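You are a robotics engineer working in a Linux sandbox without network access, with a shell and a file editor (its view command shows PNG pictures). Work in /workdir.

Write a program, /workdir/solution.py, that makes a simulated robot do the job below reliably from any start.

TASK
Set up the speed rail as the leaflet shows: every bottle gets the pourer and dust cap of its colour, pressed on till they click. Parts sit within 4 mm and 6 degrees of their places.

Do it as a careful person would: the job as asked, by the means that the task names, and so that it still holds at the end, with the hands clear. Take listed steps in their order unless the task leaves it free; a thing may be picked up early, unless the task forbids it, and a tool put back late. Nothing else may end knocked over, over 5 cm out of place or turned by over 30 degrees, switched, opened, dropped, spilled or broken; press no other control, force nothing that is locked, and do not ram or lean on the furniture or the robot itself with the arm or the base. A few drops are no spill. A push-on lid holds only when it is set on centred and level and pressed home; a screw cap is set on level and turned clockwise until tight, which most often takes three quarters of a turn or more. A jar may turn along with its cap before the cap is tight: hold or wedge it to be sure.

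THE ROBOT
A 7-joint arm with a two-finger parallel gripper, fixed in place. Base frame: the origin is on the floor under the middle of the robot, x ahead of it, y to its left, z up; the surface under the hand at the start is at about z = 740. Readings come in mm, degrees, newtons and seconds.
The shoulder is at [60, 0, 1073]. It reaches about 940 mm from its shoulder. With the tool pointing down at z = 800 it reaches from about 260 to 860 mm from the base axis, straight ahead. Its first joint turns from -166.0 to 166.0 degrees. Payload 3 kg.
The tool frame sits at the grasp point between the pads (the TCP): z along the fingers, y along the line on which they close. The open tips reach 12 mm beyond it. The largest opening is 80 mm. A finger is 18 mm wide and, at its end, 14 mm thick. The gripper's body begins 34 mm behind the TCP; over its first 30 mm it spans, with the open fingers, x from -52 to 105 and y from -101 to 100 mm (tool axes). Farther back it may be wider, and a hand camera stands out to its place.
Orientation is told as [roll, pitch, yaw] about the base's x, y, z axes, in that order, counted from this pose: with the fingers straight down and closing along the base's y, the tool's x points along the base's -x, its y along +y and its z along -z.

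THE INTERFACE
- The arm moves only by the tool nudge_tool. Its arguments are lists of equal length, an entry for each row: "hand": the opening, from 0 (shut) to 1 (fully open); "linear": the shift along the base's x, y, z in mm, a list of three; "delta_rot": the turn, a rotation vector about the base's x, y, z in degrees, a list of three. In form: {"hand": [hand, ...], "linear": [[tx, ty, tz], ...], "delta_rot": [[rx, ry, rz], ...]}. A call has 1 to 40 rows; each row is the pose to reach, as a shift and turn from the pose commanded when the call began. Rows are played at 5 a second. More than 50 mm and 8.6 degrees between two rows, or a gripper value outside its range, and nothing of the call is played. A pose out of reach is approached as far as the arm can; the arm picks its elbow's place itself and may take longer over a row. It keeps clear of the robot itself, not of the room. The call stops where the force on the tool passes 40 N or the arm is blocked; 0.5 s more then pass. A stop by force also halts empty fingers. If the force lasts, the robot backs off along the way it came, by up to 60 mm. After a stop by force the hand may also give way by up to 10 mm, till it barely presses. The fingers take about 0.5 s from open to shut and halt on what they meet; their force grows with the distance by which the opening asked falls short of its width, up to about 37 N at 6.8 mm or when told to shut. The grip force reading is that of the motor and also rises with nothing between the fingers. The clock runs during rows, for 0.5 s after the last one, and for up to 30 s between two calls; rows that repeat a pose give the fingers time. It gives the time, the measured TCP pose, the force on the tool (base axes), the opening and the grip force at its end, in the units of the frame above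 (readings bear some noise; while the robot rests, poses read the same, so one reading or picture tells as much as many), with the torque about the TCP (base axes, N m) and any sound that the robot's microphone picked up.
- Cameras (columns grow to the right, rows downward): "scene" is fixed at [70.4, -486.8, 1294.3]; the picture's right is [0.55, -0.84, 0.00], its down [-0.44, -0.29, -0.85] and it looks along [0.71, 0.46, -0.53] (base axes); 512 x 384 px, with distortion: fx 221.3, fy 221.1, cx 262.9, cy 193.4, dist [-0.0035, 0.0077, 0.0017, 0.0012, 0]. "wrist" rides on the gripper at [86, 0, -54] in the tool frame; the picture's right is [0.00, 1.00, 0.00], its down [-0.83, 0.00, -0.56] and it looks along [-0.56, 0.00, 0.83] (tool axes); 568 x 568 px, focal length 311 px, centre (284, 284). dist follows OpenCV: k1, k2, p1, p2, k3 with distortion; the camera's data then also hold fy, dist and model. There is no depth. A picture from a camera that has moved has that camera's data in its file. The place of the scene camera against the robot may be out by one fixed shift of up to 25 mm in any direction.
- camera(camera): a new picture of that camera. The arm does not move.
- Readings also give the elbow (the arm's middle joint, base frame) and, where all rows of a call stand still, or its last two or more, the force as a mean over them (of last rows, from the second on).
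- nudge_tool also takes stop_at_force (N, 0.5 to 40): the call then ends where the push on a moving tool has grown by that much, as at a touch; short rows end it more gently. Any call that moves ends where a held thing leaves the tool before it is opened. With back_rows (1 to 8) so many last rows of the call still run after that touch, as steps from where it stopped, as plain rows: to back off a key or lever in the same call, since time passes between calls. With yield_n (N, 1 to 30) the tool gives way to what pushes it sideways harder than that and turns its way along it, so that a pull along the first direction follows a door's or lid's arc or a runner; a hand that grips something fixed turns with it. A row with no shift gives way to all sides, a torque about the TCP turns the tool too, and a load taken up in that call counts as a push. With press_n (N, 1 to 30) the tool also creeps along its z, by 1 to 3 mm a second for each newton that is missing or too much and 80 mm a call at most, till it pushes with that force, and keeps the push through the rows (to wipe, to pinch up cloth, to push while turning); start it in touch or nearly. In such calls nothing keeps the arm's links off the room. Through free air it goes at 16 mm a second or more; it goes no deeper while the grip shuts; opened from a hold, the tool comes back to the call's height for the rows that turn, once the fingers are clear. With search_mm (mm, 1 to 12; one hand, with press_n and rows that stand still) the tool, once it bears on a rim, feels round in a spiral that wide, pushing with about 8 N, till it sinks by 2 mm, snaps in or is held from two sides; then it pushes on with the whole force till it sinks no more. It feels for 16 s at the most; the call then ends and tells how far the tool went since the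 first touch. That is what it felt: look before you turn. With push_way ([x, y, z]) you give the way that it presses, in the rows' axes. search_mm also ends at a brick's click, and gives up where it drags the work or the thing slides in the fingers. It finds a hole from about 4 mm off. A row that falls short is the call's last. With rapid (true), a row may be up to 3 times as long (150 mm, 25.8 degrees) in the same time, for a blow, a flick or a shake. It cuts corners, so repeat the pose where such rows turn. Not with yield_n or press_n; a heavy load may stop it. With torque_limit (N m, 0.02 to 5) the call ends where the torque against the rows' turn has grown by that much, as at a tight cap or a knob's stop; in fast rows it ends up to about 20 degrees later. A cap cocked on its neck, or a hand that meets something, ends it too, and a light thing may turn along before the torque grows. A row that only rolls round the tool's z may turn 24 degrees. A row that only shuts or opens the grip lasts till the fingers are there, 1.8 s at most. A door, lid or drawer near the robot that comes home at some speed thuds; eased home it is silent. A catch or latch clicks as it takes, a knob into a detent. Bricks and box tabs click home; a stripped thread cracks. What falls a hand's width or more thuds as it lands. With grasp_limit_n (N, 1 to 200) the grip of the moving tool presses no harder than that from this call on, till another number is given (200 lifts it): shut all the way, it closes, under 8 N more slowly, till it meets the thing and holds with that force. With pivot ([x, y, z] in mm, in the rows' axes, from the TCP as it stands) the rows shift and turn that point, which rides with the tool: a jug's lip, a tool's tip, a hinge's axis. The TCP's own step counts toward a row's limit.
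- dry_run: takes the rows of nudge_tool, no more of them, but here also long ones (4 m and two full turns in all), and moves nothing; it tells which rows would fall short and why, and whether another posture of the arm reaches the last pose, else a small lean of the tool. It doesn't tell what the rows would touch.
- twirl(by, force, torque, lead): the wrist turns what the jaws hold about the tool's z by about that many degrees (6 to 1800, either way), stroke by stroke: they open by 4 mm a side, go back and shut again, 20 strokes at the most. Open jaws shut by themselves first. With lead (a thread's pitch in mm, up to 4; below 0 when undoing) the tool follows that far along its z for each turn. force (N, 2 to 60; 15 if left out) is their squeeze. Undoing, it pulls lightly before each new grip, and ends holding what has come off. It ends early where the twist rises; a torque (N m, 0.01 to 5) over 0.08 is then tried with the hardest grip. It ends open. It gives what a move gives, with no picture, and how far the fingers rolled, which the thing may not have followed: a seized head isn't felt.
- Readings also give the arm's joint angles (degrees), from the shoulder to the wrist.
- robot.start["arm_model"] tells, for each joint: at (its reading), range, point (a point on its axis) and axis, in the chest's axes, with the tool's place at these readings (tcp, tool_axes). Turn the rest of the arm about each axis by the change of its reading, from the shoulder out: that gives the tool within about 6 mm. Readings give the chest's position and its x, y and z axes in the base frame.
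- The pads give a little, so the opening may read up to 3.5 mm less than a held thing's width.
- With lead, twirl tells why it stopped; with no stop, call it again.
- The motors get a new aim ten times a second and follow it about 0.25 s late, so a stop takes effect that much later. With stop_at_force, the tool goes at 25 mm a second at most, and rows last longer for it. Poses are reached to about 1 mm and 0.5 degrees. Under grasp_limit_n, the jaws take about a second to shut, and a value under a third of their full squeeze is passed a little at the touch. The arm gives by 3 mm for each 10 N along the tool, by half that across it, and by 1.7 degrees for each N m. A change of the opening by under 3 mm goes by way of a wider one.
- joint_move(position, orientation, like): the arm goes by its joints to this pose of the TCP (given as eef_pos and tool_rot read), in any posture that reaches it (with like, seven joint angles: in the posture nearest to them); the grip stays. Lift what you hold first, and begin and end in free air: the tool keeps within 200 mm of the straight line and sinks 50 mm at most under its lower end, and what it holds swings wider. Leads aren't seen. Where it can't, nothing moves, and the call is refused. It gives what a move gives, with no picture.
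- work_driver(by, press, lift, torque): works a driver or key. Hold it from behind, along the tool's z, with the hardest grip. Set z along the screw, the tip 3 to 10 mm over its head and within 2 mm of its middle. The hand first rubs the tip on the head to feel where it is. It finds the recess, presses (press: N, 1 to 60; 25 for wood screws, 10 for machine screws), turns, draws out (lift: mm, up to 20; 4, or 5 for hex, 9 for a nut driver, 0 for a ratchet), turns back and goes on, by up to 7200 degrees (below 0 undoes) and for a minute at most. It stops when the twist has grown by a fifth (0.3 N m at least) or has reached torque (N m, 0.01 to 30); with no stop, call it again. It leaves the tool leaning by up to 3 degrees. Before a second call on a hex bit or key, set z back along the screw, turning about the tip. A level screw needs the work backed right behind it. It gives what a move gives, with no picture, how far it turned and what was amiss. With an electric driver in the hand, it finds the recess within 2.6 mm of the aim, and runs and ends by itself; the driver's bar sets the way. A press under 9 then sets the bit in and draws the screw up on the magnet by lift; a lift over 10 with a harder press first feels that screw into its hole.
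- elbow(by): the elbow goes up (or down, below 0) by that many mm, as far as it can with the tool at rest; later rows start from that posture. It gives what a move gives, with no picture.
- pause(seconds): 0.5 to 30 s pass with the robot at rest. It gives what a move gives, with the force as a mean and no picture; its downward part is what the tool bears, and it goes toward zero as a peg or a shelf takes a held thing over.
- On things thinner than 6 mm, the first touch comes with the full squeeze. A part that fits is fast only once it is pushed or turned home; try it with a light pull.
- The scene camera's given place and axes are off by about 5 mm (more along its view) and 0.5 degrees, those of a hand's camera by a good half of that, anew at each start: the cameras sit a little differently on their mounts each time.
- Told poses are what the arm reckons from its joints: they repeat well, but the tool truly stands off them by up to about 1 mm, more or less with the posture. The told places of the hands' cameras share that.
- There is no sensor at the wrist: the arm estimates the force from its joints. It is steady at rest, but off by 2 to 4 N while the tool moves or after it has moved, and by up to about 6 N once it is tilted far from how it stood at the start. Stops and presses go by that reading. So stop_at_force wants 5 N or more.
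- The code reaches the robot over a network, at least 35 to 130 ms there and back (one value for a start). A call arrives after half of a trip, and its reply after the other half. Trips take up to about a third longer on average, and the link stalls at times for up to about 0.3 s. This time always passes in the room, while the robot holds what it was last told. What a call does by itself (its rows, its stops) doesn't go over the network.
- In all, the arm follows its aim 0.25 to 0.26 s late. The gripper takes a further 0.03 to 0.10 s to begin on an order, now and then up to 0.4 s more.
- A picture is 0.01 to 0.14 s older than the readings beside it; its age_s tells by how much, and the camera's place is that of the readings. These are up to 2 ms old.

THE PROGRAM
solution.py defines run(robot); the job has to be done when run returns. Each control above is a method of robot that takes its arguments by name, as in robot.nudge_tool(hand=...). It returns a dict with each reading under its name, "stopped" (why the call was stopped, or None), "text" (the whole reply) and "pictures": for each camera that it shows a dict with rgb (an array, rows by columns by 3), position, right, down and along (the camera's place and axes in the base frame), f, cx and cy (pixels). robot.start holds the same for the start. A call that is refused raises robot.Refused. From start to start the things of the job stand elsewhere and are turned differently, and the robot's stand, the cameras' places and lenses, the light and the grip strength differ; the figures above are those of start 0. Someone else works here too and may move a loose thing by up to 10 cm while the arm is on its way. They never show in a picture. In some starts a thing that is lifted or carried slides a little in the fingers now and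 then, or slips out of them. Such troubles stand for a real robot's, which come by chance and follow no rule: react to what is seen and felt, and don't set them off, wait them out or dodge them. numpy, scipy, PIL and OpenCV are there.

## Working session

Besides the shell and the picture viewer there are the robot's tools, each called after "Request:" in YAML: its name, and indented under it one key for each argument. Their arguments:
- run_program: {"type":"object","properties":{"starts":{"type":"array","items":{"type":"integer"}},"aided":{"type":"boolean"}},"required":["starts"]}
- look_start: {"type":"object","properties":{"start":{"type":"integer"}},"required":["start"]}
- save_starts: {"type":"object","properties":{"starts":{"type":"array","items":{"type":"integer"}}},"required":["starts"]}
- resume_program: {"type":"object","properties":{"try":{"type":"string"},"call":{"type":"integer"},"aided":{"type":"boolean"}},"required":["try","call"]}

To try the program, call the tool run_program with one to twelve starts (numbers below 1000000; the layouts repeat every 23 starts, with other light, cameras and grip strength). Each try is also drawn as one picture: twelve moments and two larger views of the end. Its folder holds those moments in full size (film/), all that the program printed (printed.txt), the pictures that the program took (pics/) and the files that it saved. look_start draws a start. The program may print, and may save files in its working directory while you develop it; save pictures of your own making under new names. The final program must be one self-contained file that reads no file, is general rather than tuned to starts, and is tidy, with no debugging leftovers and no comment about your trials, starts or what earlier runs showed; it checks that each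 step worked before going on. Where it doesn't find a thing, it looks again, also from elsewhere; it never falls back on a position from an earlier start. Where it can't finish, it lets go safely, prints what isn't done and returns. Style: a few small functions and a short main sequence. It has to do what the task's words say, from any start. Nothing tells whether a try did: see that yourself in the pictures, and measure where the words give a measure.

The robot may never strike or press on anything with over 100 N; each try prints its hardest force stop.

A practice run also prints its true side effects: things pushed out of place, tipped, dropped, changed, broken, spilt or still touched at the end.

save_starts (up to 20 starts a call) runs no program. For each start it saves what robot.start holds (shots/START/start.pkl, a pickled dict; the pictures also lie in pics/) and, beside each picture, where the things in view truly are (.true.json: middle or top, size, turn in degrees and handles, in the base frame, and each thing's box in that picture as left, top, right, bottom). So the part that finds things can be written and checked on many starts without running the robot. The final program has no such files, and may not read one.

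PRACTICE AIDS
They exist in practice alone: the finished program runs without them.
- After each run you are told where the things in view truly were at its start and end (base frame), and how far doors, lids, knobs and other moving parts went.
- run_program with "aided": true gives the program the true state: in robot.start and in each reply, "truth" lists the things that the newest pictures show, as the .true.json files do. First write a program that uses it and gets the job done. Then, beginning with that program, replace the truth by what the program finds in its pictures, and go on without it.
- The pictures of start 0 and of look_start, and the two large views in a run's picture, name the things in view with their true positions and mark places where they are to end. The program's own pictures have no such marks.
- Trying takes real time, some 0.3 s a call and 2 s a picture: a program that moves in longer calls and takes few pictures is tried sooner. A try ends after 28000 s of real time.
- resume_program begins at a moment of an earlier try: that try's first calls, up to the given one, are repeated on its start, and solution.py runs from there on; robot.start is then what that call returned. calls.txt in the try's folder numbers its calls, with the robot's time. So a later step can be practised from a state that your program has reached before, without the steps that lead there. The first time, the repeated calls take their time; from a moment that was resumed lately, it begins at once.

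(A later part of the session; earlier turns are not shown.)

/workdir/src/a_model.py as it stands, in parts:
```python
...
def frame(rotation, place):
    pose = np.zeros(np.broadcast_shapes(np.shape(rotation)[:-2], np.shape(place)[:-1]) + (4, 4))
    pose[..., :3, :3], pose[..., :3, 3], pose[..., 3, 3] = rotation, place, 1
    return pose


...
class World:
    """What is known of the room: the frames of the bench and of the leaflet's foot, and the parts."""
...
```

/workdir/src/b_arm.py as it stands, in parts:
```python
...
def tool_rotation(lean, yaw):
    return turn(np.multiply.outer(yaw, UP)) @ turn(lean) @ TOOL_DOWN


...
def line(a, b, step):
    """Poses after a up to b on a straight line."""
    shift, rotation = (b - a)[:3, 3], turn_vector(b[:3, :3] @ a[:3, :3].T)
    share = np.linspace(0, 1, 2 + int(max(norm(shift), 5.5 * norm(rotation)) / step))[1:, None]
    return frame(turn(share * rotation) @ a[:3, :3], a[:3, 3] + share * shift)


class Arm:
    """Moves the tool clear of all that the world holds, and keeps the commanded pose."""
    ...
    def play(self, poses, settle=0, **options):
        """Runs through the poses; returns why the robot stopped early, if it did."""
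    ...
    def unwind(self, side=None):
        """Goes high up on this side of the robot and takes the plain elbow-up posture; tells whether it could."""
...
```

Request:
run_program:
  starts: [0]
  aided: true

```text
start 0: the program ran to its end; ended at 16 s after 9 calls; force stops 0; side effects: none; picture: runs/019_start0/film.png
truly, at the start (base frame, mm): small rum bottle middle [775.0, -396.0, 822.0], turned 46.0 degrees; small pineapple bottle middle [452.0, 13.0, 812.0], turned -6.0 degrees; small syrup bottle middle [753.0, -101.0, 822.0], turned -154.0 degrees; small bitter bottle middle [740.0, 390.0, 812.0], turned 64.0 degrees; small lime bottle middle [824.0, 278.0, 812.0], turned -7.0 degrees; short jigger middle [434.0, -337.0, 760.0], turned -94.0 degrees; black pourer middle [480.0, -66.0, 770.0], turned 171.0 degrees; black dust cap middle [588.0, 146.0, 768.0], turned 148.0 degrees; yellow pourer middle [447.0, 110.0, 770.0], turned 102.0 degrees; yellow dust cap middle [453.0, -182.0, 758.0], turned 101.0 degrees; white pourer middle [454.0, 286.0, 770.0], turned 166.0 degrees; white dust cap middle [534.0, -370.0, 768.0], turned 23.0 degrees; red pourer middle [625.0, 346.0, 780.0], turned -81.0 degrees; red dust cap middle [752.0, -233.0, 768.0], turned -75.0 degrees; green pourer middle [714.0, 247.0, 780.0], turned 115.0 degrees; green dust cap middle [673.0, -277.0, 768.0], turned 26.0 degrees
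truly, at the end (base frame, mm): small rum bottle middle [775.0, -396.0, 822.0], turned 46.0 degrees; small pineapple bottle middle [452.0, 13.0, 812.0], turned -6.0 degrees; small syrup bottle middle [753.0, -101.0, 822.0], turned -154.0 degrees; small bitter bottle middle [740.0, 390.0, 812.0], turned 64.0 degrees; small lime bottle middle [824.0, 278.0, 812.0], turned -7.0 degrees; short jigger middle [434.0, -337.0, 760.0], turned -94.0 degrees; black pourer middle [480.0, -66.0, 770.0], turned 171.0 degrees; black dust cap middle [588.0, 146.0, 768.0], turned 148.0 degrees; yellow pourer middle [447.0, 110.0, 770.0], turned 102.0 degrees; yellow dust cap middle [453.0, -182.0, 758.0], turned 101.0 degrees; white pourer middle [454.0, 286.0, 770.0], turned 166.0 degrees; white dust cap middle [534.0, -370.0, 768.0], turned 23.0 degrees; red pourer middle [625.0, 346.0, 780.0], turned -81.0 degrees; red dust cap middle [752.0, -233.0, 768.0], turned -75.0 degrees; green pourer middle [714.0, 247.0, 780.0], turned 115.0 degrees; green dust cap middle [673.0, -277.0, 768.0], turned 26.0 degrees
start [ 59. -50. -29. 153. -22.  74.  46.] [349.5, 134.5, 1093.0] [-6.1, -185.9, 1332.7] 0.0 None [ 25. -43.  -0. 154.   0.  69.  25.]
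300 [ 34. -44.  -8. 154.  -6.  70.  30.] [349.4, 134.6, 1092.7] [-66.1, -99.0, 1357.9] 1.4 None [ 25. -43.  -0. 154.   0.  69.  25.]
    t: 1.4 eef_pos: [349.4, 134.6, 1092.7] tool_rot: [0.0, 0.1, 0.0] wrist_force: [-0.5, 1.1, 1.2] moment: [-0.02, 0.02, -0.09] grip_width: 79.9 finger_fo
out [  1.   9.  -6.  94.  15.  91. -47.] [619.9, 0.3, 1150.3] [188.9, -8.0, 1373.0] 6.2 None [ -5.   9.   0.  94.  14.  91. -47.]
-80 [ 60.  45. -94.  90.  52. 111. -72.] [620.3, 0.7, 1149.6] [243.0, 148.9, 1299.0] 8.9 None [ -5.   9.   0.  94.  14.  91. -47.]
    t: 8.9 eef_pos: [620.3, 0.7, 1149.6] tool_rot: [20.0, -0.2, 40.1] wrist_force: [-1.3, 4.1, -0.6] moment: [-0.31, -0.1, -0.12] grip_width: 79.9 finger_
300 [  5.   9. -11.  94.  15.  92. -48.] [620.1, -0.6, 1149.7] [190.1, -5.0, 1373.1] 11.5 None [ -5.   9.   0.  94.  14.  91. -47.]
    t: 11.5 eef_pos: [620.1, -0.6, 1149.7] tool_rot: [20.0, -0.1, 40.0] wrist_force: [-0.5, 2.9, 1.0] moment: [-0.27, 0.1, 0.01] grip_width: 79.9 finger_f
300 [  5.   9. -11.  94.  16.  92. -48.] [620.0, -0.3, 1149.7] [190.1, -5.0, 1373.1] 12.4 None [ -5.   9.   0.  94.  14.  91. -47.]
    t: 12.4 eef_pos: [620.0, -0.3, 1149.7] tool_rot: [20.0, -0.1, 40.0] wrist_force: [-1.3, 2.9, 0.5] moment: [-0.23, 0.02, -0.01] grip_width: 79.9 finger
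in [  2. -47.  13. 157. -20.  77.  17.] [349.4, -0.7, 1099.7] [-118.1, 10.9, 1347.0] 14.9 None [ 18. -45.   0. 156. -29.  81.  26.]
300 [ 12. -46.   6. 156. -25.  79.  22.] [349.9, -0.4, 1099.8] [-107.0, -26.0, 1353.1] 16.0 None [ 18. -45.   0. 156. -29.  81.  26.]
    t: 16.0 eef_pos: [349.9, -0.4, 1099.8] tool_rot: [-30.1, 0.0, -0.1] wrist_force: [-2.4, 1.5, -0.4] moment: [-0.08, -0.15, 0.21] grip_width: 79.9 finge
```

```bash
cd /workdir; python - <<'E'
import re,glob,numpy as np
D={}
for f in glob.glob('runs/01[3-8]*/log.txt'):
    for k,c,s,ok,sc,e in re.findall(r'(measure|check_seat) = (\w+) (bottle|pourer|dust cap|jigger) (True|False) (\d\.\d+) .*ERR \[(.*?)\]',open(f).read()):
        D.setdefault((k,s,np.linalg.norm(list(map(float,e.split())))<6),[]).append((float(sc),c[0]))
for k in sorted(D): v=sorted(D[k]);print(k,len(v),v[:6] if k[2] else v[-5:])
E
cat src/a_model.py src/b_arm.py > solution.py; cat >> solution.py <<'E'
def run(robot):
    arm=Arm(robot,World())
    arm.unwind(0);A=frame(tool_rotation((20,0,0),40),(620,0,1100));B=frame(tool_rotation((-20,10,0),-30),(520,250,1050));out=[]
    for k in range(14):
        for P in (B,A):
            arm.play(line(arm.pose,P,36),settle=2);r=arm.reply
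            arm.reply=robot.elbow(by=300)
        if k%3==1: print(r['eef_pos'],r['tool_rot'],arm.reply['eef_pos'])
E
```

```text
('check_seat', 'bottle', np.False_) 3 [(0.01, 'r'), (0.01, 'r'), (0.13, 'r')]
('check_seat', 'bottle', np.True_) 257 [(0.45, 'w'), (0.49, 'w'), (0.5, 'w'), (0.5, 'w'), (0.5, 'w'), (0.51, 'w')]
('check_seat', 'dust cap', np.True_) 98 [(0.3, 'w'), (0.33, 'w'), (0.35, 'w'), (0.36, 'w'), (0.37, 'w'), (0.39, 'w')]
('check_seat', 'jigger', np.True_) 20 [(0.5, 's'), (0.5, 's'), (0.51, 's'), (0.51, 's'), (0.52, 's'), (0.53, 's')]
('check_seat', 'pourer', np.True_) 101 [(0.45, 'w'), (0.51, 'w'), (0.53, 'w'), (0.53, 'w'), (0.53, 'w'), (0.54, 'w')]
('measure', 'bottle', np.False_) 3 [(0.21, 'r'), (0.26, 'r'), (0.32, 'r')]
('measure', 'bottle', np.True_) 179 [(0.53, 'y'), (0.54, 'y'), (0.55, 'w'), (0.55, 'y'), (0.56, 'r'), (0.57, 'g')]
('measure', 'dust cap', np.False_) 15 [(0.39, 'r'), (0.42, 'b'), (0.46, 'r'), (0.47, 'r'), (0.49, 'r')]
('measure', 'dust cap', np.True_) 201 [(0.59, 'w'), (0.66, 'w'), (0.67, 'w'), (0.67, 'w'), (0.68, 'w'), (0.68, 'w')]
('measure', 'jigger', np.True_) 45 [(0.5, 's'), (0.5, 's'), (0.51, 's'), (0.56, 's'), (0.58, 's'), (0.58, 's')]
('measure', 'pourer', np.False_) 2 [(0.24, 'w'), (0.25, 'w')]
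('measure', 'pourer', np.True_) 171 [(0.61, 'b'), (0.63, 'w'), (0.64, 'w'), (0.64, 'w'), (0.65, 'b'), (0.65, 'g')]
```

Request:
run_program:
  starts: [0]
  aided: true

```text
start 0: the program ran to its end; ended at 120 s after 58 calls; force stops 0; side effects: none; picture: runs/020_start0/film.png
truly, at the start (base frame, mm): small rum bottle middle [775.0, -396.0, 822.0], turned 46.0 degrees; small pineapple bottle middle [452.0, 13.0, 812.0], turned -6.0 degrees; small syrup bottle middle [753.0, -101.0, 822.0], turned -154.0 degrees; small bitter bottle middle [740.0, 390.0, 812.0], turned 64.0 degrees; small lime bottle middle [824.0, 278.0, 812.0], turned -7.0 degrees; short jigger middle [434.0, -337.0, 760.0], turned -94.0 degrees; black pourer middle [480.0, -66.0, 770.0], turned 171.0 degrees; black dust cap middle [588.0, 146.0, 768.0], turned 148.0 degrees; yellow pourer middle [447.0, 110.0, 770.0], turned 102.0 degrees; yellow dust cap middle [453.0, -182.0, 758.0], turned 101.0 degrees; white pourer middle [454.0, 286.0, 770.0], turned 166.0 degrees; white dust cap middle [534.0, -370.0, 768.0], turned 23.0 degrees; red pourer middle [625.0, 346.0, 780.0], turned -81.0 degrees; red dust cap middle [752.0, -233.0, 768.0], turned -75.0 degrees; green pourer middle [714.0, 247.0, 780.0], turned 115.0 degrees; green dust cap middle [673.0, -277.0, 768.0], turned 26.0 degrees
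truly, at the end (base frame, mm): small rum bottle middle [775.0, -396.0, 822.0], turned 46.0 degrees; small pineapple bottle middle [452.0, 13.0, 812.0], turned -6.0 degrees; small syrup bottle middle [753.0, -101.0, 822.0], turned -154.0 degrees; small bitter bottle middle [740.0, 390.0, 812.0], turned 64.0 degrees; small lime bottle middle [824.0, 278.0, 812.0], turned -7.0 degrees; short jigger middle [434.0, -337.0, 760.0], turned -94.0 degrees; black pourer middle [480.0, -66.0, 770.0], turned 171.0 degrees; black dust cap middle [588.0, 146.0, 768.0], turned 148.0 degrees; yellow pourer middle [447.0, 110.0, 770.0], turned 102.0 degrees; yellow dust cap middle [453.0, -182.0, 758.0], turned 101.0 degrees; white pourer middle [454.0, 286.0, 770.0], turned 166.0 degrees; white dust cap middle [534.0, -370.0, 768.0], turned 23.0 degrees; red pourer middle [625.0, 346.0, 780.0], turned -81.0 degrees; red dust cap middle [752.0, -233.0, 768.0], turned -75.0 degrees; green pourer middle [714.0, 247.0, 780.0], turned 115.0 degrees; green dust cap middle [673.0, -277.0, 768.0], turned 26.0 degrees
[619.7, -0.4, 1099.8] [20.1, -0.2, 40.1] [619.7, -0.3, 1099.9]
[619.9, -0.4, 1099.8] [20.0, -0.1, 40.0] [619.8, -0.3, 1099.8]
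[619.9, -0.1, 1099.9] [20.2, 0.0, 40.0] [619.9, -0.0, 1099.9]
[619.6, -0.1, 1099.4] [20.1, -0.2, 40.0] [619.5, -0.0, 1099.5]
[619.9, -0.3, 1100.0] [19.8, 0.1, 40.0] [619.9, -0.2, 1100.1]
```

```bash
cd /workdir && cat mk.sh && wc -l src/*.py && cat src/a_model.py src/b_arm.py
```

```text
#!/bin/bash
# mk.sh [final]
cd /workdir; cat src/*.py > solution.py; [ "$1" = final ] || cat dev/trace.py >> solution.py
python -c "import solution" && wc -l solution.py
  266 src/a_model.py
  233 src/b_arm.py
  153 src/c_vision.py
  223 src/d_find.py
  237 src/e_plan.py
  152 src/f_eyes.py
  231 src/g_job.py
 1495 total
"""Sets up the speed rail as its leaflet shows: bottles (labels to the front), pourers, dust caps, jigger.

Lengths are in mm, angles in degrees, and poses are 4 x 4 matrices. The bench frame lies under the
middle of the rail, with x toward the leaflet, y along the rail to the left and z as in the base frame.
"""
from contextlib import suppress
from dataclasses import dataclass, field
from functools import cache, cached_property
from itertools import groupby, product

import cv2
import numpy as np
from numpy.linalg import inv, norm
from scipy import ndimage
from scipy.optimize import least_squares
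from scipy.spatial.transform import Rotation

X, Y, UP = np.eye(3)
CORNERS = np.array(list(product((-1.0, 1.0), repeat=3)))
TOOL_DOWN = np.diag([-1.0, 1.0, -1.0])
TABLE, BOARD, POCKET_FLOOR, BLOCK_TOP, RAIL_TOP = 740.0, 750.0, 758.0, 774.0, 782.0
COLOURS = ("black", "yellow", "white", "red", "green")
POCKET_X, TAG_X = 3.8, -34.0
POCKET_Y = dict(black=175.0, yellow=103.0, white=31.0, red=-41.0, green=-113.0, steel=-180.0)
BLOCK_HOLES = [(-130.0, 48.0 + 56 * k, BLOCK_TOP) for k in range(5)]

# Boxes in the bench frame, each as its lowest and its highest corner.
BOARD_BOX = ((-166, -379, 700), (122, 379, BOARD))
RAIL_BOX = ((-42, -215, TABLE), (42, 215, RAIL_TOP))
BLOCK_BOX = ((-149, 24, 700), (-111, 296, BLOCK_TOP))
PEG_BOXES = [((-134, -52 - 56 * k, 700), (-126, -44 - 56 * k, 763)) for k in range(5)]
ROOM_BOX = ((-3000, -730, 0), (375, 3000, 3000))
LEAFLET_BOX = ((0, -211, -5), (8, 211, 306))  # in the frame of its foot edge, with z up the sheet


class Trouble(Exception):
    """A step did not work out."""


# ---------------------------------------------------------------- geometry

def first(pair):
    return pair[0]


def unit(v):
    return v / np.maximum(norm(v, axis=-1, keepdims=True), 1e-9)


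def heading(degrees, rise=0.0):
    """Unit vectors with this compass direction and this rise over the level."""
    a, b = np.broadcast_arrays(np.radians(degrees), np.radians(rise))
    return np.stack([np.cos(a) * np.cos(b), np.sin(a) * np.cos(b), np.sin(b)], -1)


def bearing(v):
    return np.degrees(np.arctan2(v[..., 1], v[..., 0]))


def between(a, b):
    return np.degrees(np.arccos(np.clip((a * b).sum(-1), -1, 1)))


def wrap(degrees):
    return (degrees + 180) % 360 - 180


def turn(vector):
    """Rotation matrices of rotation vectors."""
    vector = np.array(vector, float)
    return Rotation.from_rotvec(vector.reshape(-1, 3), degrees=True).as_matrix().reshape(vector.shape + (3,))


def turn_vector(matrix):
    return Rotation.from_matrix(matrix).as_rotvec(degrees=True)


def swing(a, b):
    """The shortest rotation vector that takes direction a to direction b."""
    return unit(np.cross(a, b)) * between(a, b)[..., None]


def frame(rotation, place):
    pose = np.zeros(np.broadcast_shapes(np.shape(rotation)[:-2], np.shape(place)[:-1]) + (4, 4))
    pose[..., :3, :3], pose[..., :3, 3], pose[..., 3, 3] = rotation, place, 1
    return pose


def shifted(pose, by):
    return frame(pose[..., :3, :3], pose[..., :3, 3] + by)


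def apply(pose, points):
    """Points of a frame in its parent's axes; several poses give one set of points each."""
    place = pose[:3, 3] if pose.ndim == 2 else pose[..., None, :3, 3]
    return np.asarray(points, float) @ np.swapaxes(pose[..., :3, :3], -1, -2) + place


def grid(*axes):
    return np.stack(np.meshgrid(*axes, indexing="ij"), -1).reshape(-1, len(axes)).astype(float)


def box_distance(points, box):
    low, high = np.array(box, float)
    out = np.abs(points - (low + high) / 2) - (high - low) / 2
    x, y, z = np.moveaxis(out, -1, 0)
    outside = np.sqrt(np.maximum(x, 0) ** 2 + np.maximum(y, 0) ** 2 + np.maximum(z, 0) ** 2)
    return outside + np.minimum(np.maximum(np.maximum(x, y), z), 0)


# ---------------------------------------------------------------- the parts and the bench

class Shape:
    """A solid of revolution made of pieces, each a finish and a profile of (height, radius).

    rises: the slope of its axis in each way that it can lie.
    shows_at: the heights over the ground at which its colour shows best, standing and lying.
    """

    def __init__(self, name, pieces, rises, shows_at):
        self.name, self.rises, self.shows_at = name, rises, shows_at
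        self.pieces = [(finish, np.array(profile, float)) for finish, profile in pieces]
        self.profile = np.vstack([profile for _, profile in self.pieces])
        self.length, self.radius = self.profile.max(0)
        self.middle = dict(self.pieces)["paint"][[0, -1], 0].mean()
        height, out = np.meshgrid(np.arange(-40, 190, 0.5), np.arange(0, 70, 0.5), indexing="ij")
        solid = (out <= self.radius_at(height)) & (height >= 0) & (height <= self.length)
        self.field = (ndimage.distance_transform_edt(~solid) - ndimage.distance_transform_edt(solid)) / 2

    def radius_at(self, height):
        return np.interp(height, *self.profile.T)

    def distance(self, points, foot, axis):
        offset = points - foot
        height = offset @ axis
        out = np.sqrt(np.maximum(np.einsum("...i,...i", offset, offset) - height ** 2, 0))
        h, r = np.clip(height, -40, 189), np.minimum(out, 69)
        return self.field[(2 * h + 80.5).astype(int), (2 * r + 0.5).astype(int)] + np.hypot(height - h, out - r)

    def depth(self, axis):
        """How far the lowest point lies under the foot."""
        rise = axis[..., 2:]
        return (self.profile[:, 1] * np.sqrt(np.maximum(1 - rise ** 2, 0)) - self.profile[:, 0] * rise).max(-1)

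    def skin(self, foot, axis):
        """Points all over the surface."""
        heights = np.linspace(0, self.length, 10)
        rings = np.vstack([self.profile, np.c_[heights, self.radius_at(heights)]])
        around = heading(np.arange(0, 360, 30)) @ turn(swing(UP, axis)).T
        return (foot + rings[:, None, :1] * axis + rings[:, None, 1:] * around).reshape(-1, 3)


BOTTLE = Shape("bottle", [("glass", [(0, 22), (4, 25.7), (35.3, 25.7)]), ("label", [(35.3, 26), (70, 26)]),
                          ("paint", [(70, 26), (85, 26)]), ("glass", [(85, 25.6), (94, 25.6), (118, 12.5), (145, 13.4)])],
               rises=[0], shows_at=[65, 28])
POURER = Shape("pourer", [("black", [(0, 6.2), (4, 8.2), (20.3, 8.8)]), ("paint", [(20.3, 14.8), (31, 14.8)]),
                          ("steel", [(31, 4.9), (60, 2.7)])], rises=[21, -8], shows_at=[28, 17])
CAP = Shape("dust cap", [("paint", [(0, 8.9), (28, 9), (32, 7.7), (35, 0.5)])], rises=[0, 34], shows_at=[24, 11])
JIGGER = Shape("jigger", [("mirror", [(0, 18.8), (35, 10), (77, 19)]), ("paint", [(77, 19), (83, 20.3)])],
               rises=[1], shows_at=[82, 26])
STEPS = [BOTTLE, POURER, CAP, JIGGER]
SEAT_HEIGHT = {BOTTLE: POCKET_FLOOR, POURER: POCKET_FLOOR + 124, CAP: POCKET_FLOOR + 156, JIGGER: POCKET_FLOOR}


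@dataclass(eq=False)
class Part:
    shape: Shape
    colour: str
    foot: np.ndarray = None
    axis: np.ndarray = None
    done: bool = False
    moves: int = 0

    def __str__(self):
        return f"{self.colour} {self.shape.name}"

    @property
    def middle(self):
        return self.foot + self.shape.middle * self.axis

    @property
    def upright(self):
        return bool(self.axis[2] > 0.95)

    @property
    def pose(self):
        return frame(turn(bearing(self.axis) * UP) @ turn(between(self.axis, UP) * Y), self.foot)

    @property
    def skin(self):
        return self.shape.skin(self.foot, self.axis)

    def moved(self, by):
        return Part(self.shape, self.colour, apply(by, self.foot), by[:3, :3] @ self.axis)

    def at(self, middle, axis):
        return Part(self.shape, self.colour, middle - self.shape.middle * axis, axis)


@dataclass
class World:
    """What is known of the room: the frames of the bench and of the leaflet's foot, and the parts."""
    parts: list = field(default_factory=list)
    bench: np.ndarray = None
    leaflet: np.ndarray = None
    unknown: float = 190.0  # how high over the table things may stand that have not been seen yet

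    def placed(self, but=()):
        """The parts whose poses are known. What has been pressed on goes wherever its bottle goes."""
        parts = [self.riding(part) if part.done and self.host(part) else part for part in self.parts if part not in but]
        return [part for part in parts if part.foot is not None]

    def named(self, shape, colour):
        return next((part for part in self.parts if (part.shape, part.colour) == (shape, colour)), None)

    def host(self, part):
        """The part on which this one sits in the end, if any."""
        return self.named({POURER: BOTTLE, CAP: POURER}.get(part.shape), part.colour)

    def riders(self, part):
        """What has been pressed on to this part, and on to that."""
        on_it = [other for other in self.parts if other.done and self.host(other) is part]
        return on_it + [rider for other in on_it for rider in self.riders(other)]

    def riding(self, part):
        """A pourer or a cap as it sits on its bottle."""
        bottle = self.named(BOTTLE, part.colour)
        foot = None if bottle.foot is None else bottle.foot + (SEAT_HEIGHT[part.shape] - POCKET_FLOOR) * bottle.axis
        return Part(part.shape, part.colour, foot, bottle.axis, done=True)

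    def seated(self, part):
        """The part as it is to end."""
        bottle, pocket = self.named(BOTTLE, part.colour), apply(self.bench, (POCKET_X, POCKET_Y[part.colour], 0))
        x, y, _ = bottle.foot if self.host(part) and bottle.done else pocket
        return Part(part.shape, part.colour, np.array([x, y, SEAT_HEIGHT[part.shape]]), UP, done=True)

    def ground(self, points):
        """The height of the table, board, block or rail under these points."""
        flat, boxes = apply(inv(self.bench), points) * (1, 1, 0) + (0, 0, TABLE), (RAIL_BOX, BLOCK_BOX, BOARD_BOX)
        return np.select([box_distance(flat, box) <= 0 for box in boxes], [high[2] for _, high in boxes], TABLE)

    def resting(self, shape, spots, axes):
        """Where the middle of a part is when it rests on the ground at these spots with these axes."""
        height = self.ground(spots) + shape.depth(axes) + shape.middle * axes[..., 2]
        return spots * (1, 1, 0) + height[..., None] * UP

    def in_sight(self, point, eyes, part=None):
        """The room round the line of sight from each eye to a point of this part."""
        rays = point + unit(eyes - point)[:, None] * np.arange(12, 200, 6)[:, None]
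        return self.distance(rays, self.placed([part])).min(1)

    def distance(self, points, parts):
        """From each point to the nearest of the fixtures and of these parts."""
        nearest = points[..., 2] - TABLE - self.unknown
        if self.bench is None:
            return nearest
        local = apply(inv(self.bench), points)
        nearest = np.minimum(nearest, -box_distance(local, ROOM_BOX))
        nearest = np.minimum(nearest, box_distance(apply(inv(self.leaflet), points), LEAFLET_BOX))
        low = points[..., 2] < RAIL_TOP + 100
        for box in [BOARD_BOX, RAIL_BOX, BLOCK_BOX] + PEG_BOXES:
            nearest[low] = np.minimum(nearest[low], box_distance(local[low], box))
        for part in parts:
            near = (np.abs(points[..., 0] - part.middle[0]) < 150) & (np.abs(points[..., 1] - part.middle[1]) < 150)
            nearest[near] = np.minimum(nearest[near], part.shape.distance(points[near], part.foot, part.axis))
        return nearest


# ---------------------------------------------------------------- the arm

CAMERA_MOUNT = frame(turn((0, -34.2, 0)) @ turn((0, 0, 90)), (86.2, 0, -53.8))


def box_balls(low, high, radius):
    """Balls (x, y, z, radius) that line a box from within."""
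    low, high = np.add(low, radius), np.subtract(high, radius)
    centres = grid(*[np.linspace(a, b, 2 + int((b - a) / (2.4 * radius))) for a, b in zip(low, high)])
    centres = centres[(np.isclose(centres, low) | np.isclose(centres, high)).any(1)]
    return np.c_[centres, np.full(len(centres), radius)]


def hand_boxes(opening):
    """The hand in the tool frame: the pads, the rest of the fingers, the body and the camera."""
    finger = np.array([((-9, 0, -6), (9, 15, 12)), ((-10, 9, -20), (10, 23, -6)), ((-11, 9, -36), (11, 27, -18))])
    left = finger + (0, opening / 2, 0)
    fingers = np.stack([left, np.sort(left * (1, -1, 1), 1)], 1).reshape(-1, 2, 3)
    return np.vstack([fingers, [((-20, -102, -50), (20, 102, -34)), ((-24, -105, -125), (24, 105, -46)),
                                ((-53, -17, -84), (-22, 17, -43)), ((70, -24, -88), (114, 24, -42))]])


@cache
def hand_balls(opening):
    balls = [box_balls(*box, radius) for box, radius in zip(hand_boxes(opening), (3, 3, 5, 5, 5, 5, 6, 14, 5, 10))]
    return np.vstack(balls + [[(50, 0, -82, 16), (0, 0, -130, 48), (0, -75, -138, 28), (0, 75, -138, 28)]])


class Chain:
    """The arm's kinematics, to tell beforehand what it reaches and where its wrist will be."""

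    def __init__(self, start):
        model, chest = start["arm_model"], np.array(start["chest position"])
        self.at, self.limits = np.array(model["at"]), np.array(model["range"], float).T
        self.limits[:, 6] += (8, -8)  # the arm picks its own elbow, which shifts the last joint
        self.points, self.axes = np.array(model["point"]) + chest, unit(np.array(model["axis"]))
        self.tool = frame(read_pose(start)[:3, :3], model["tcp"] + chest)

    def forward(self, angles):
        """The tool's poses, and a point on each joint's axis and that axis."""
        pose, points, axes = frame(np.eye(3), np.zeros((len(angles), 3))), [], []
        for point, axis, change in zip(self.points, self.axes, (angles - self.at).T):
            points.append(pose[:, :3, :3] @ point + pose[:, :3, 3])
            axes.append(pose[:, :3, :3] @ axis)
            rotation = turn(change[:, None] * axis)
            pose = pose @ frame(rotation, point - rotation @ point)
        return pose @ self.tool, np.stack(points, 1), np.stack(axes, 1)

    def solve(self, poses):
        """Elbow-up joint angles for these poses, and the degrees left to the nearest limit (-1: out of reach)."""
        side = bearing(poses[:, :3, 3] - self.points[0])
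        easy = np.tile([0.0, 15, 0, 105, 0, 60, 0], (len(poses), 1))
        centre = self.limits[:, 6].mean()
        easy[:, 0], easy[:, 6] = side, centre + wrap(side - lean_and_yaw(poses)[1] - centre)
        angles, freedom = easy.copy(), np.array([1, 1, 0.3, 1, 1, 1, 1])
        for step in range(24):
            now, points, axes = self.forward(angles)
            error = np.c_[(poses - now)[:, :3, 3] / 5, turn_vector(poses[:, :3, :3] @ now[:, :3, :3].transpose(0, 2, 1))]
            lever = np.cross(axes, now[:, None, :3, 3] - points) * np.radians(1) / 5
            effect = np.concatenate([lever, axes], 2) * freedom[:, None]
            pull = -angles * (0, 0, 1, 0, 0.05, 0, 0) * (step < 18)
            rest = error - np.einsum("njk,nj->nk", effect, pull)
            push = np.linalg.solve(effect.transpose(0, 2, 1) @ effect + 0.003 * np.eye(6), rest[..., None])
            change = ((effect @ push)[..., 0] + pull) * freedom
            angles += change / np.maximum(np.abs(change).max(1, keepdims=True) / 25, 1)
            angles[:, 3] = np.maximum(angles[:, 3], 32)
        angles[:, 6] = centre + wrap(angles[:, 6] - centre)
        room = np.minimum(np.minimum(angles - self.limits[0], self.limits[1] - angles).min(1), angles[:, 3] - 32)
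        bend = angles[:, 5] * np.cos(np.radians(angles[:, 4]))  # a wrist that is bent back is apt to flip over
        return angles, np.where(norm(error, axis=1) < 0.3, np.minimum(room, 20 + bend), -1)

    def balls(self, angles):
        """Centres and radii of balls around the wrist and the forearm."""
        tool, points, _ = self.forward(angles)
        elbow, wrist = points[:, 3], points[:, 4]
        centres = [tool[:, :3, 3] - back * tool[:, :3, 2] for back in (180, 240)]
        centres += [wrist + share * (elbow - wrist) for share in (0, 0.25, 0.5)]
        return np.stack(centres, 1), np.array([55, 55, 85, 80, 70])


def read_pose(reply):
    return frame(Rotation.from_euler("xyz", reply["tool_rot"], degrees=True).as_matrix() @ TOOL_DOWN, reply["eef_pos"])


def tool_rotation(lean, yaw):
    return turn(np.multiply.outer(yaw, UP)) @ turn(lean) @ TOOL_DOWN


def lean_and_yaw(pose):
    """The inverse of tool_rotation."""
    lean = swing(-UP, pose[..., :3, 2])
    level = turn(-lean) @ pose[..., :3, :3] @ TOOL_DOWN
    return (lean[..., None, :] @ level)[..., 0, :], bearing(level[..., 0])


def line(a, b, step):
    """Poses after a up to b on a straight line."""
    shift, rotation = (b - a)[:3, 3], turn_vector(b[:3, :3] @ a[:3, :3].T)
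    share = np.linspace(0, 1, 2 + int(max(norm(shift), 5.5 * norm(rotation)) / step))[1:, None]
    return frame(turn(share * rotation) @ a[:3, :3], a[:3, 3] + share * shift)


class Arm:
    """Moves the tool clear of all that the world holds, and keeps the commanded pose."""

    def __init__(self, robot, world):
        self.robot, self.world, self.reply = robot, world, robot.start
        self.chain, self.pose, self.opening = Chain(robot.start), read_pose(robot.start), 80.0
        self.held = None  # the part in the fingers, with its place in the tool frame
        self.heard, self.failed = "", []  # the sounds so far, and the poses at which something went wrong

    def play(self, poses, settle=0, **options):
        """Runs through the poses; returns why the robot stopped early, if it did."""
        poses = np.array(list(poses) + [poses[-1]] * settle)
        for rows in np.array_split(poses, (len(poses) + 39) // 40):
            self.reply = self.robot.nudge_tool(**self.rows(rows), **options)
            self.heard += f" {self.reply.get('heard', '')}"
            short = self.reply["stopped"] or ("out of reach" if "out of reach" in self.reply["text"] else None)
            self.pose = read_pose(self.reply) if short else rows[-1]
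            if self.held and (self.reply["grip_width"] < 2 or "left the tool" in (short or "")):
                lost, self.held = self.held, None
                raise Trouble(f"the {lost} slipped from the fingers")
            if short:
                return short
        return None

    def rows(self, poses):
        turns = turn_vector(poses[:, :3, :3] @ self.pose[:3, :3].T)
        for before, now in zip(turns, turns[1:]):  # go on past half a turn without a jump
            now -= 360 * unit(now) * (norm(now - before) > 180)
        return dict(hand=[self.opening / 80] * len(poses), linear=(poses - self.pose)[:, :3, 3].tolist(), delta_rot=turns.tolist())

    def grip(self, opening):
        self.opening = float(opening)
        self.play([self.pose], settle=2)
        return self.reply["grip_width"]

    def clearance(self, poses, opening=80):
        """The room left round the hand, its load and the wrist at each pose, and the room left in the joints."""
        balls, parts = hand_balls(round(opening)), self.world.placed()
        if self.held:
            balls = np.vstack([balls, np.pad(self.held.skin, ((0, 0), (0, 1)))])
        hand = (self.world.distance(apply(poses, balls[:, :3]), parts) - balls[:, 3]).min(1)
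        wrist, joints = self.wrist_clearance(poses, parts)
        return np.minimum(hand, wrist), joints

    def wrist_clearance(self, poses, parts):
        """The room left round the wrist and in the joints."""
        angles, room = self.chain.solve(poses)
        centres, radii = self.chain.balls(angles)
        return (self.world.distance(centres, parts) - radii).min(1), room

    def routes(self, goal, step):
        """Ways to the goal, the direct one first: on arcs round the shoulder, turning the way that the last joint allows."""
        def through(*knots):
            rows = []
            for a, b in zip(knots, knots[1:]):
                side, out, up, twist, *lean = b - a
                length = max(norm([np.radians(side) * max(a[1], b[1]), out, up]), 5.5 * (abs(side + twist) + norm(lean)))
                rows.append(np.linspace(a, b, 2 + int(length / step))[1:])
            side, out, up, twist, *lean = np.vstack(rows).T
            return frame(tool_rotation(np.transpose(lean), side + twist), base + heading(side) * out[:, None] + UP * up[:, None])

        ends, base = np.array([self.pose, goal]), self.chain.points[0] * (1, 1, 0)
        angles = np.vstack([self.reply["joint angles"], self.chain.solve(ends[1:])[0]])
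        places, (leans, yaws) = ends[:, :3, 3] - base, lean_and_yaw(ends)
        twists = -angles[:, 6] - angles[:, 4] * np.cos(np.radians(angles[:, 5]))
        twists += wrap(yaws - bearing(places) - twists)
        knots = np.c_[bearing(places), norm(places[:, :2], axis=1), places[:, 2], twists, leans]
        yield through(*knots)
        for near, far, twist, lean in ((380, 999, 360, 90), (380, 640, 360, 90), (380, 420, 360, 90), (480, 520, 110, 0)):
            for height in np.arange(min(*places[:, 2], 1000) + 10, 1150, 35):
                lows, highs = (-180, near, height, -twist, -lean, -lean, 0), (180, far, 2000, twist, lean, lean, 0)
                yield through(knots[0], *np.clip(knots, lows, highs), knots[1])

    def effort(self, poses):
        """The length of a way; with a load, stretches count more where it would fall far or behind the rail's front."""
        if not self.held:
            return len(poses)
        x, _, z = apply(inv(self.world.bench), poses[:, :3, 3]).T
        return np.sum(1 + (z - TABLE - self.held.shape.length) / 100 + 3 * (x > -110))

    def try_travel(self, goal, opening=80, onward=()):
        """Goes through free air to the goal, where an empty hand takes this opening; tells whether there was a way.

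        onward: the poses that the arm has to reach from there.
        """
        ends, on_the_way = np.array([self.pose, goal]), min(self.reply["grip_width"], opening)
        at_ends = np.clip(self.clearance(ends, on_the_way)[0], -8, 16) - 2
        for poses in sorted(self.routes(goal, 22 if self.held else 36), key=self.effort):
            wanted = np.minimum((at_ends + norm(poses[:, None, :2, 3] - ends[:, :2, 3], axis=2) / 6).min(1), 25)
            if (self.clearance(poses, on_the_way)[0] >= wanted).all() and self.reaches(np.array([*poses, *onward])):
                if not self.held and opening < self.opening:
                    self.grip(opening)
                if stop := self.play(poses, settle=2):
                    raise Trouble(stop)
                if not self.held and opening > self.opening:
                    self.grip(opening)
                return True
        return False

    def travel(self, goal, opening=80, onward=()):
        if self.twisted and not self.held:
            self.unwind()
        if not (self.try_travel(goal, opening, onward) or self.unwind() and self.try_travel(goal, opening, onward)):
            self.failed.append(goal)
            raise Trouble("no free way for the arm")

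    def reaches(self, poses):
        some = poses[::-1][::(len(poses) + 39) // 40][::-1]
        return "would fall short" not in self.robot.dry_run(**self.rows(some))["text"]

    @property
    def twisted(self):
        _, _, upper_arm, _, forearm, _, _ = self.reply["joint angles"]
        return abs(upper_arm) > 85 or abs(forearm) > 125

    def unwind(self, side=None):
        """Goes high up on this side of the robot and takes the plain elbow-up posture; tells whether it could."""
        side = np.clip(bearing(self.pose[:3, 3]), -45, 75) if side is None else side
        goal = frame(tool_rotation(5 * Y, side), self.chain.points[0] * (1, 1, 0) + 430 * heading(side) + 1150 * UP)
        way_there = (goal - self.pose)[:3, 3]
        if self.world.bench is None:
            self.play(line(self.pose, shifted(self.pose, way_there * UP), 36))
        elif not any(map(self.try_travel, (goal, shifted(self.pose, way_there), shifted(self.pose, way_there * UP)))):
            return False
        orientation = Rotation.from_matrix(goal[:3, :3] @ TOOL_DOWN).as_euler("xyz", degrees=True)
        self.reply = self.robot.joint_move(position=goal[:3, 3].tolist(), orientation=orientation.tolist(),
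                                           like=self.chain.solve(goal[None])[0][0].tolist())
        self.pose = read_pose(self.reply) if self.reply["stopped"] else goal
        return not self.reply["stopped"]
```

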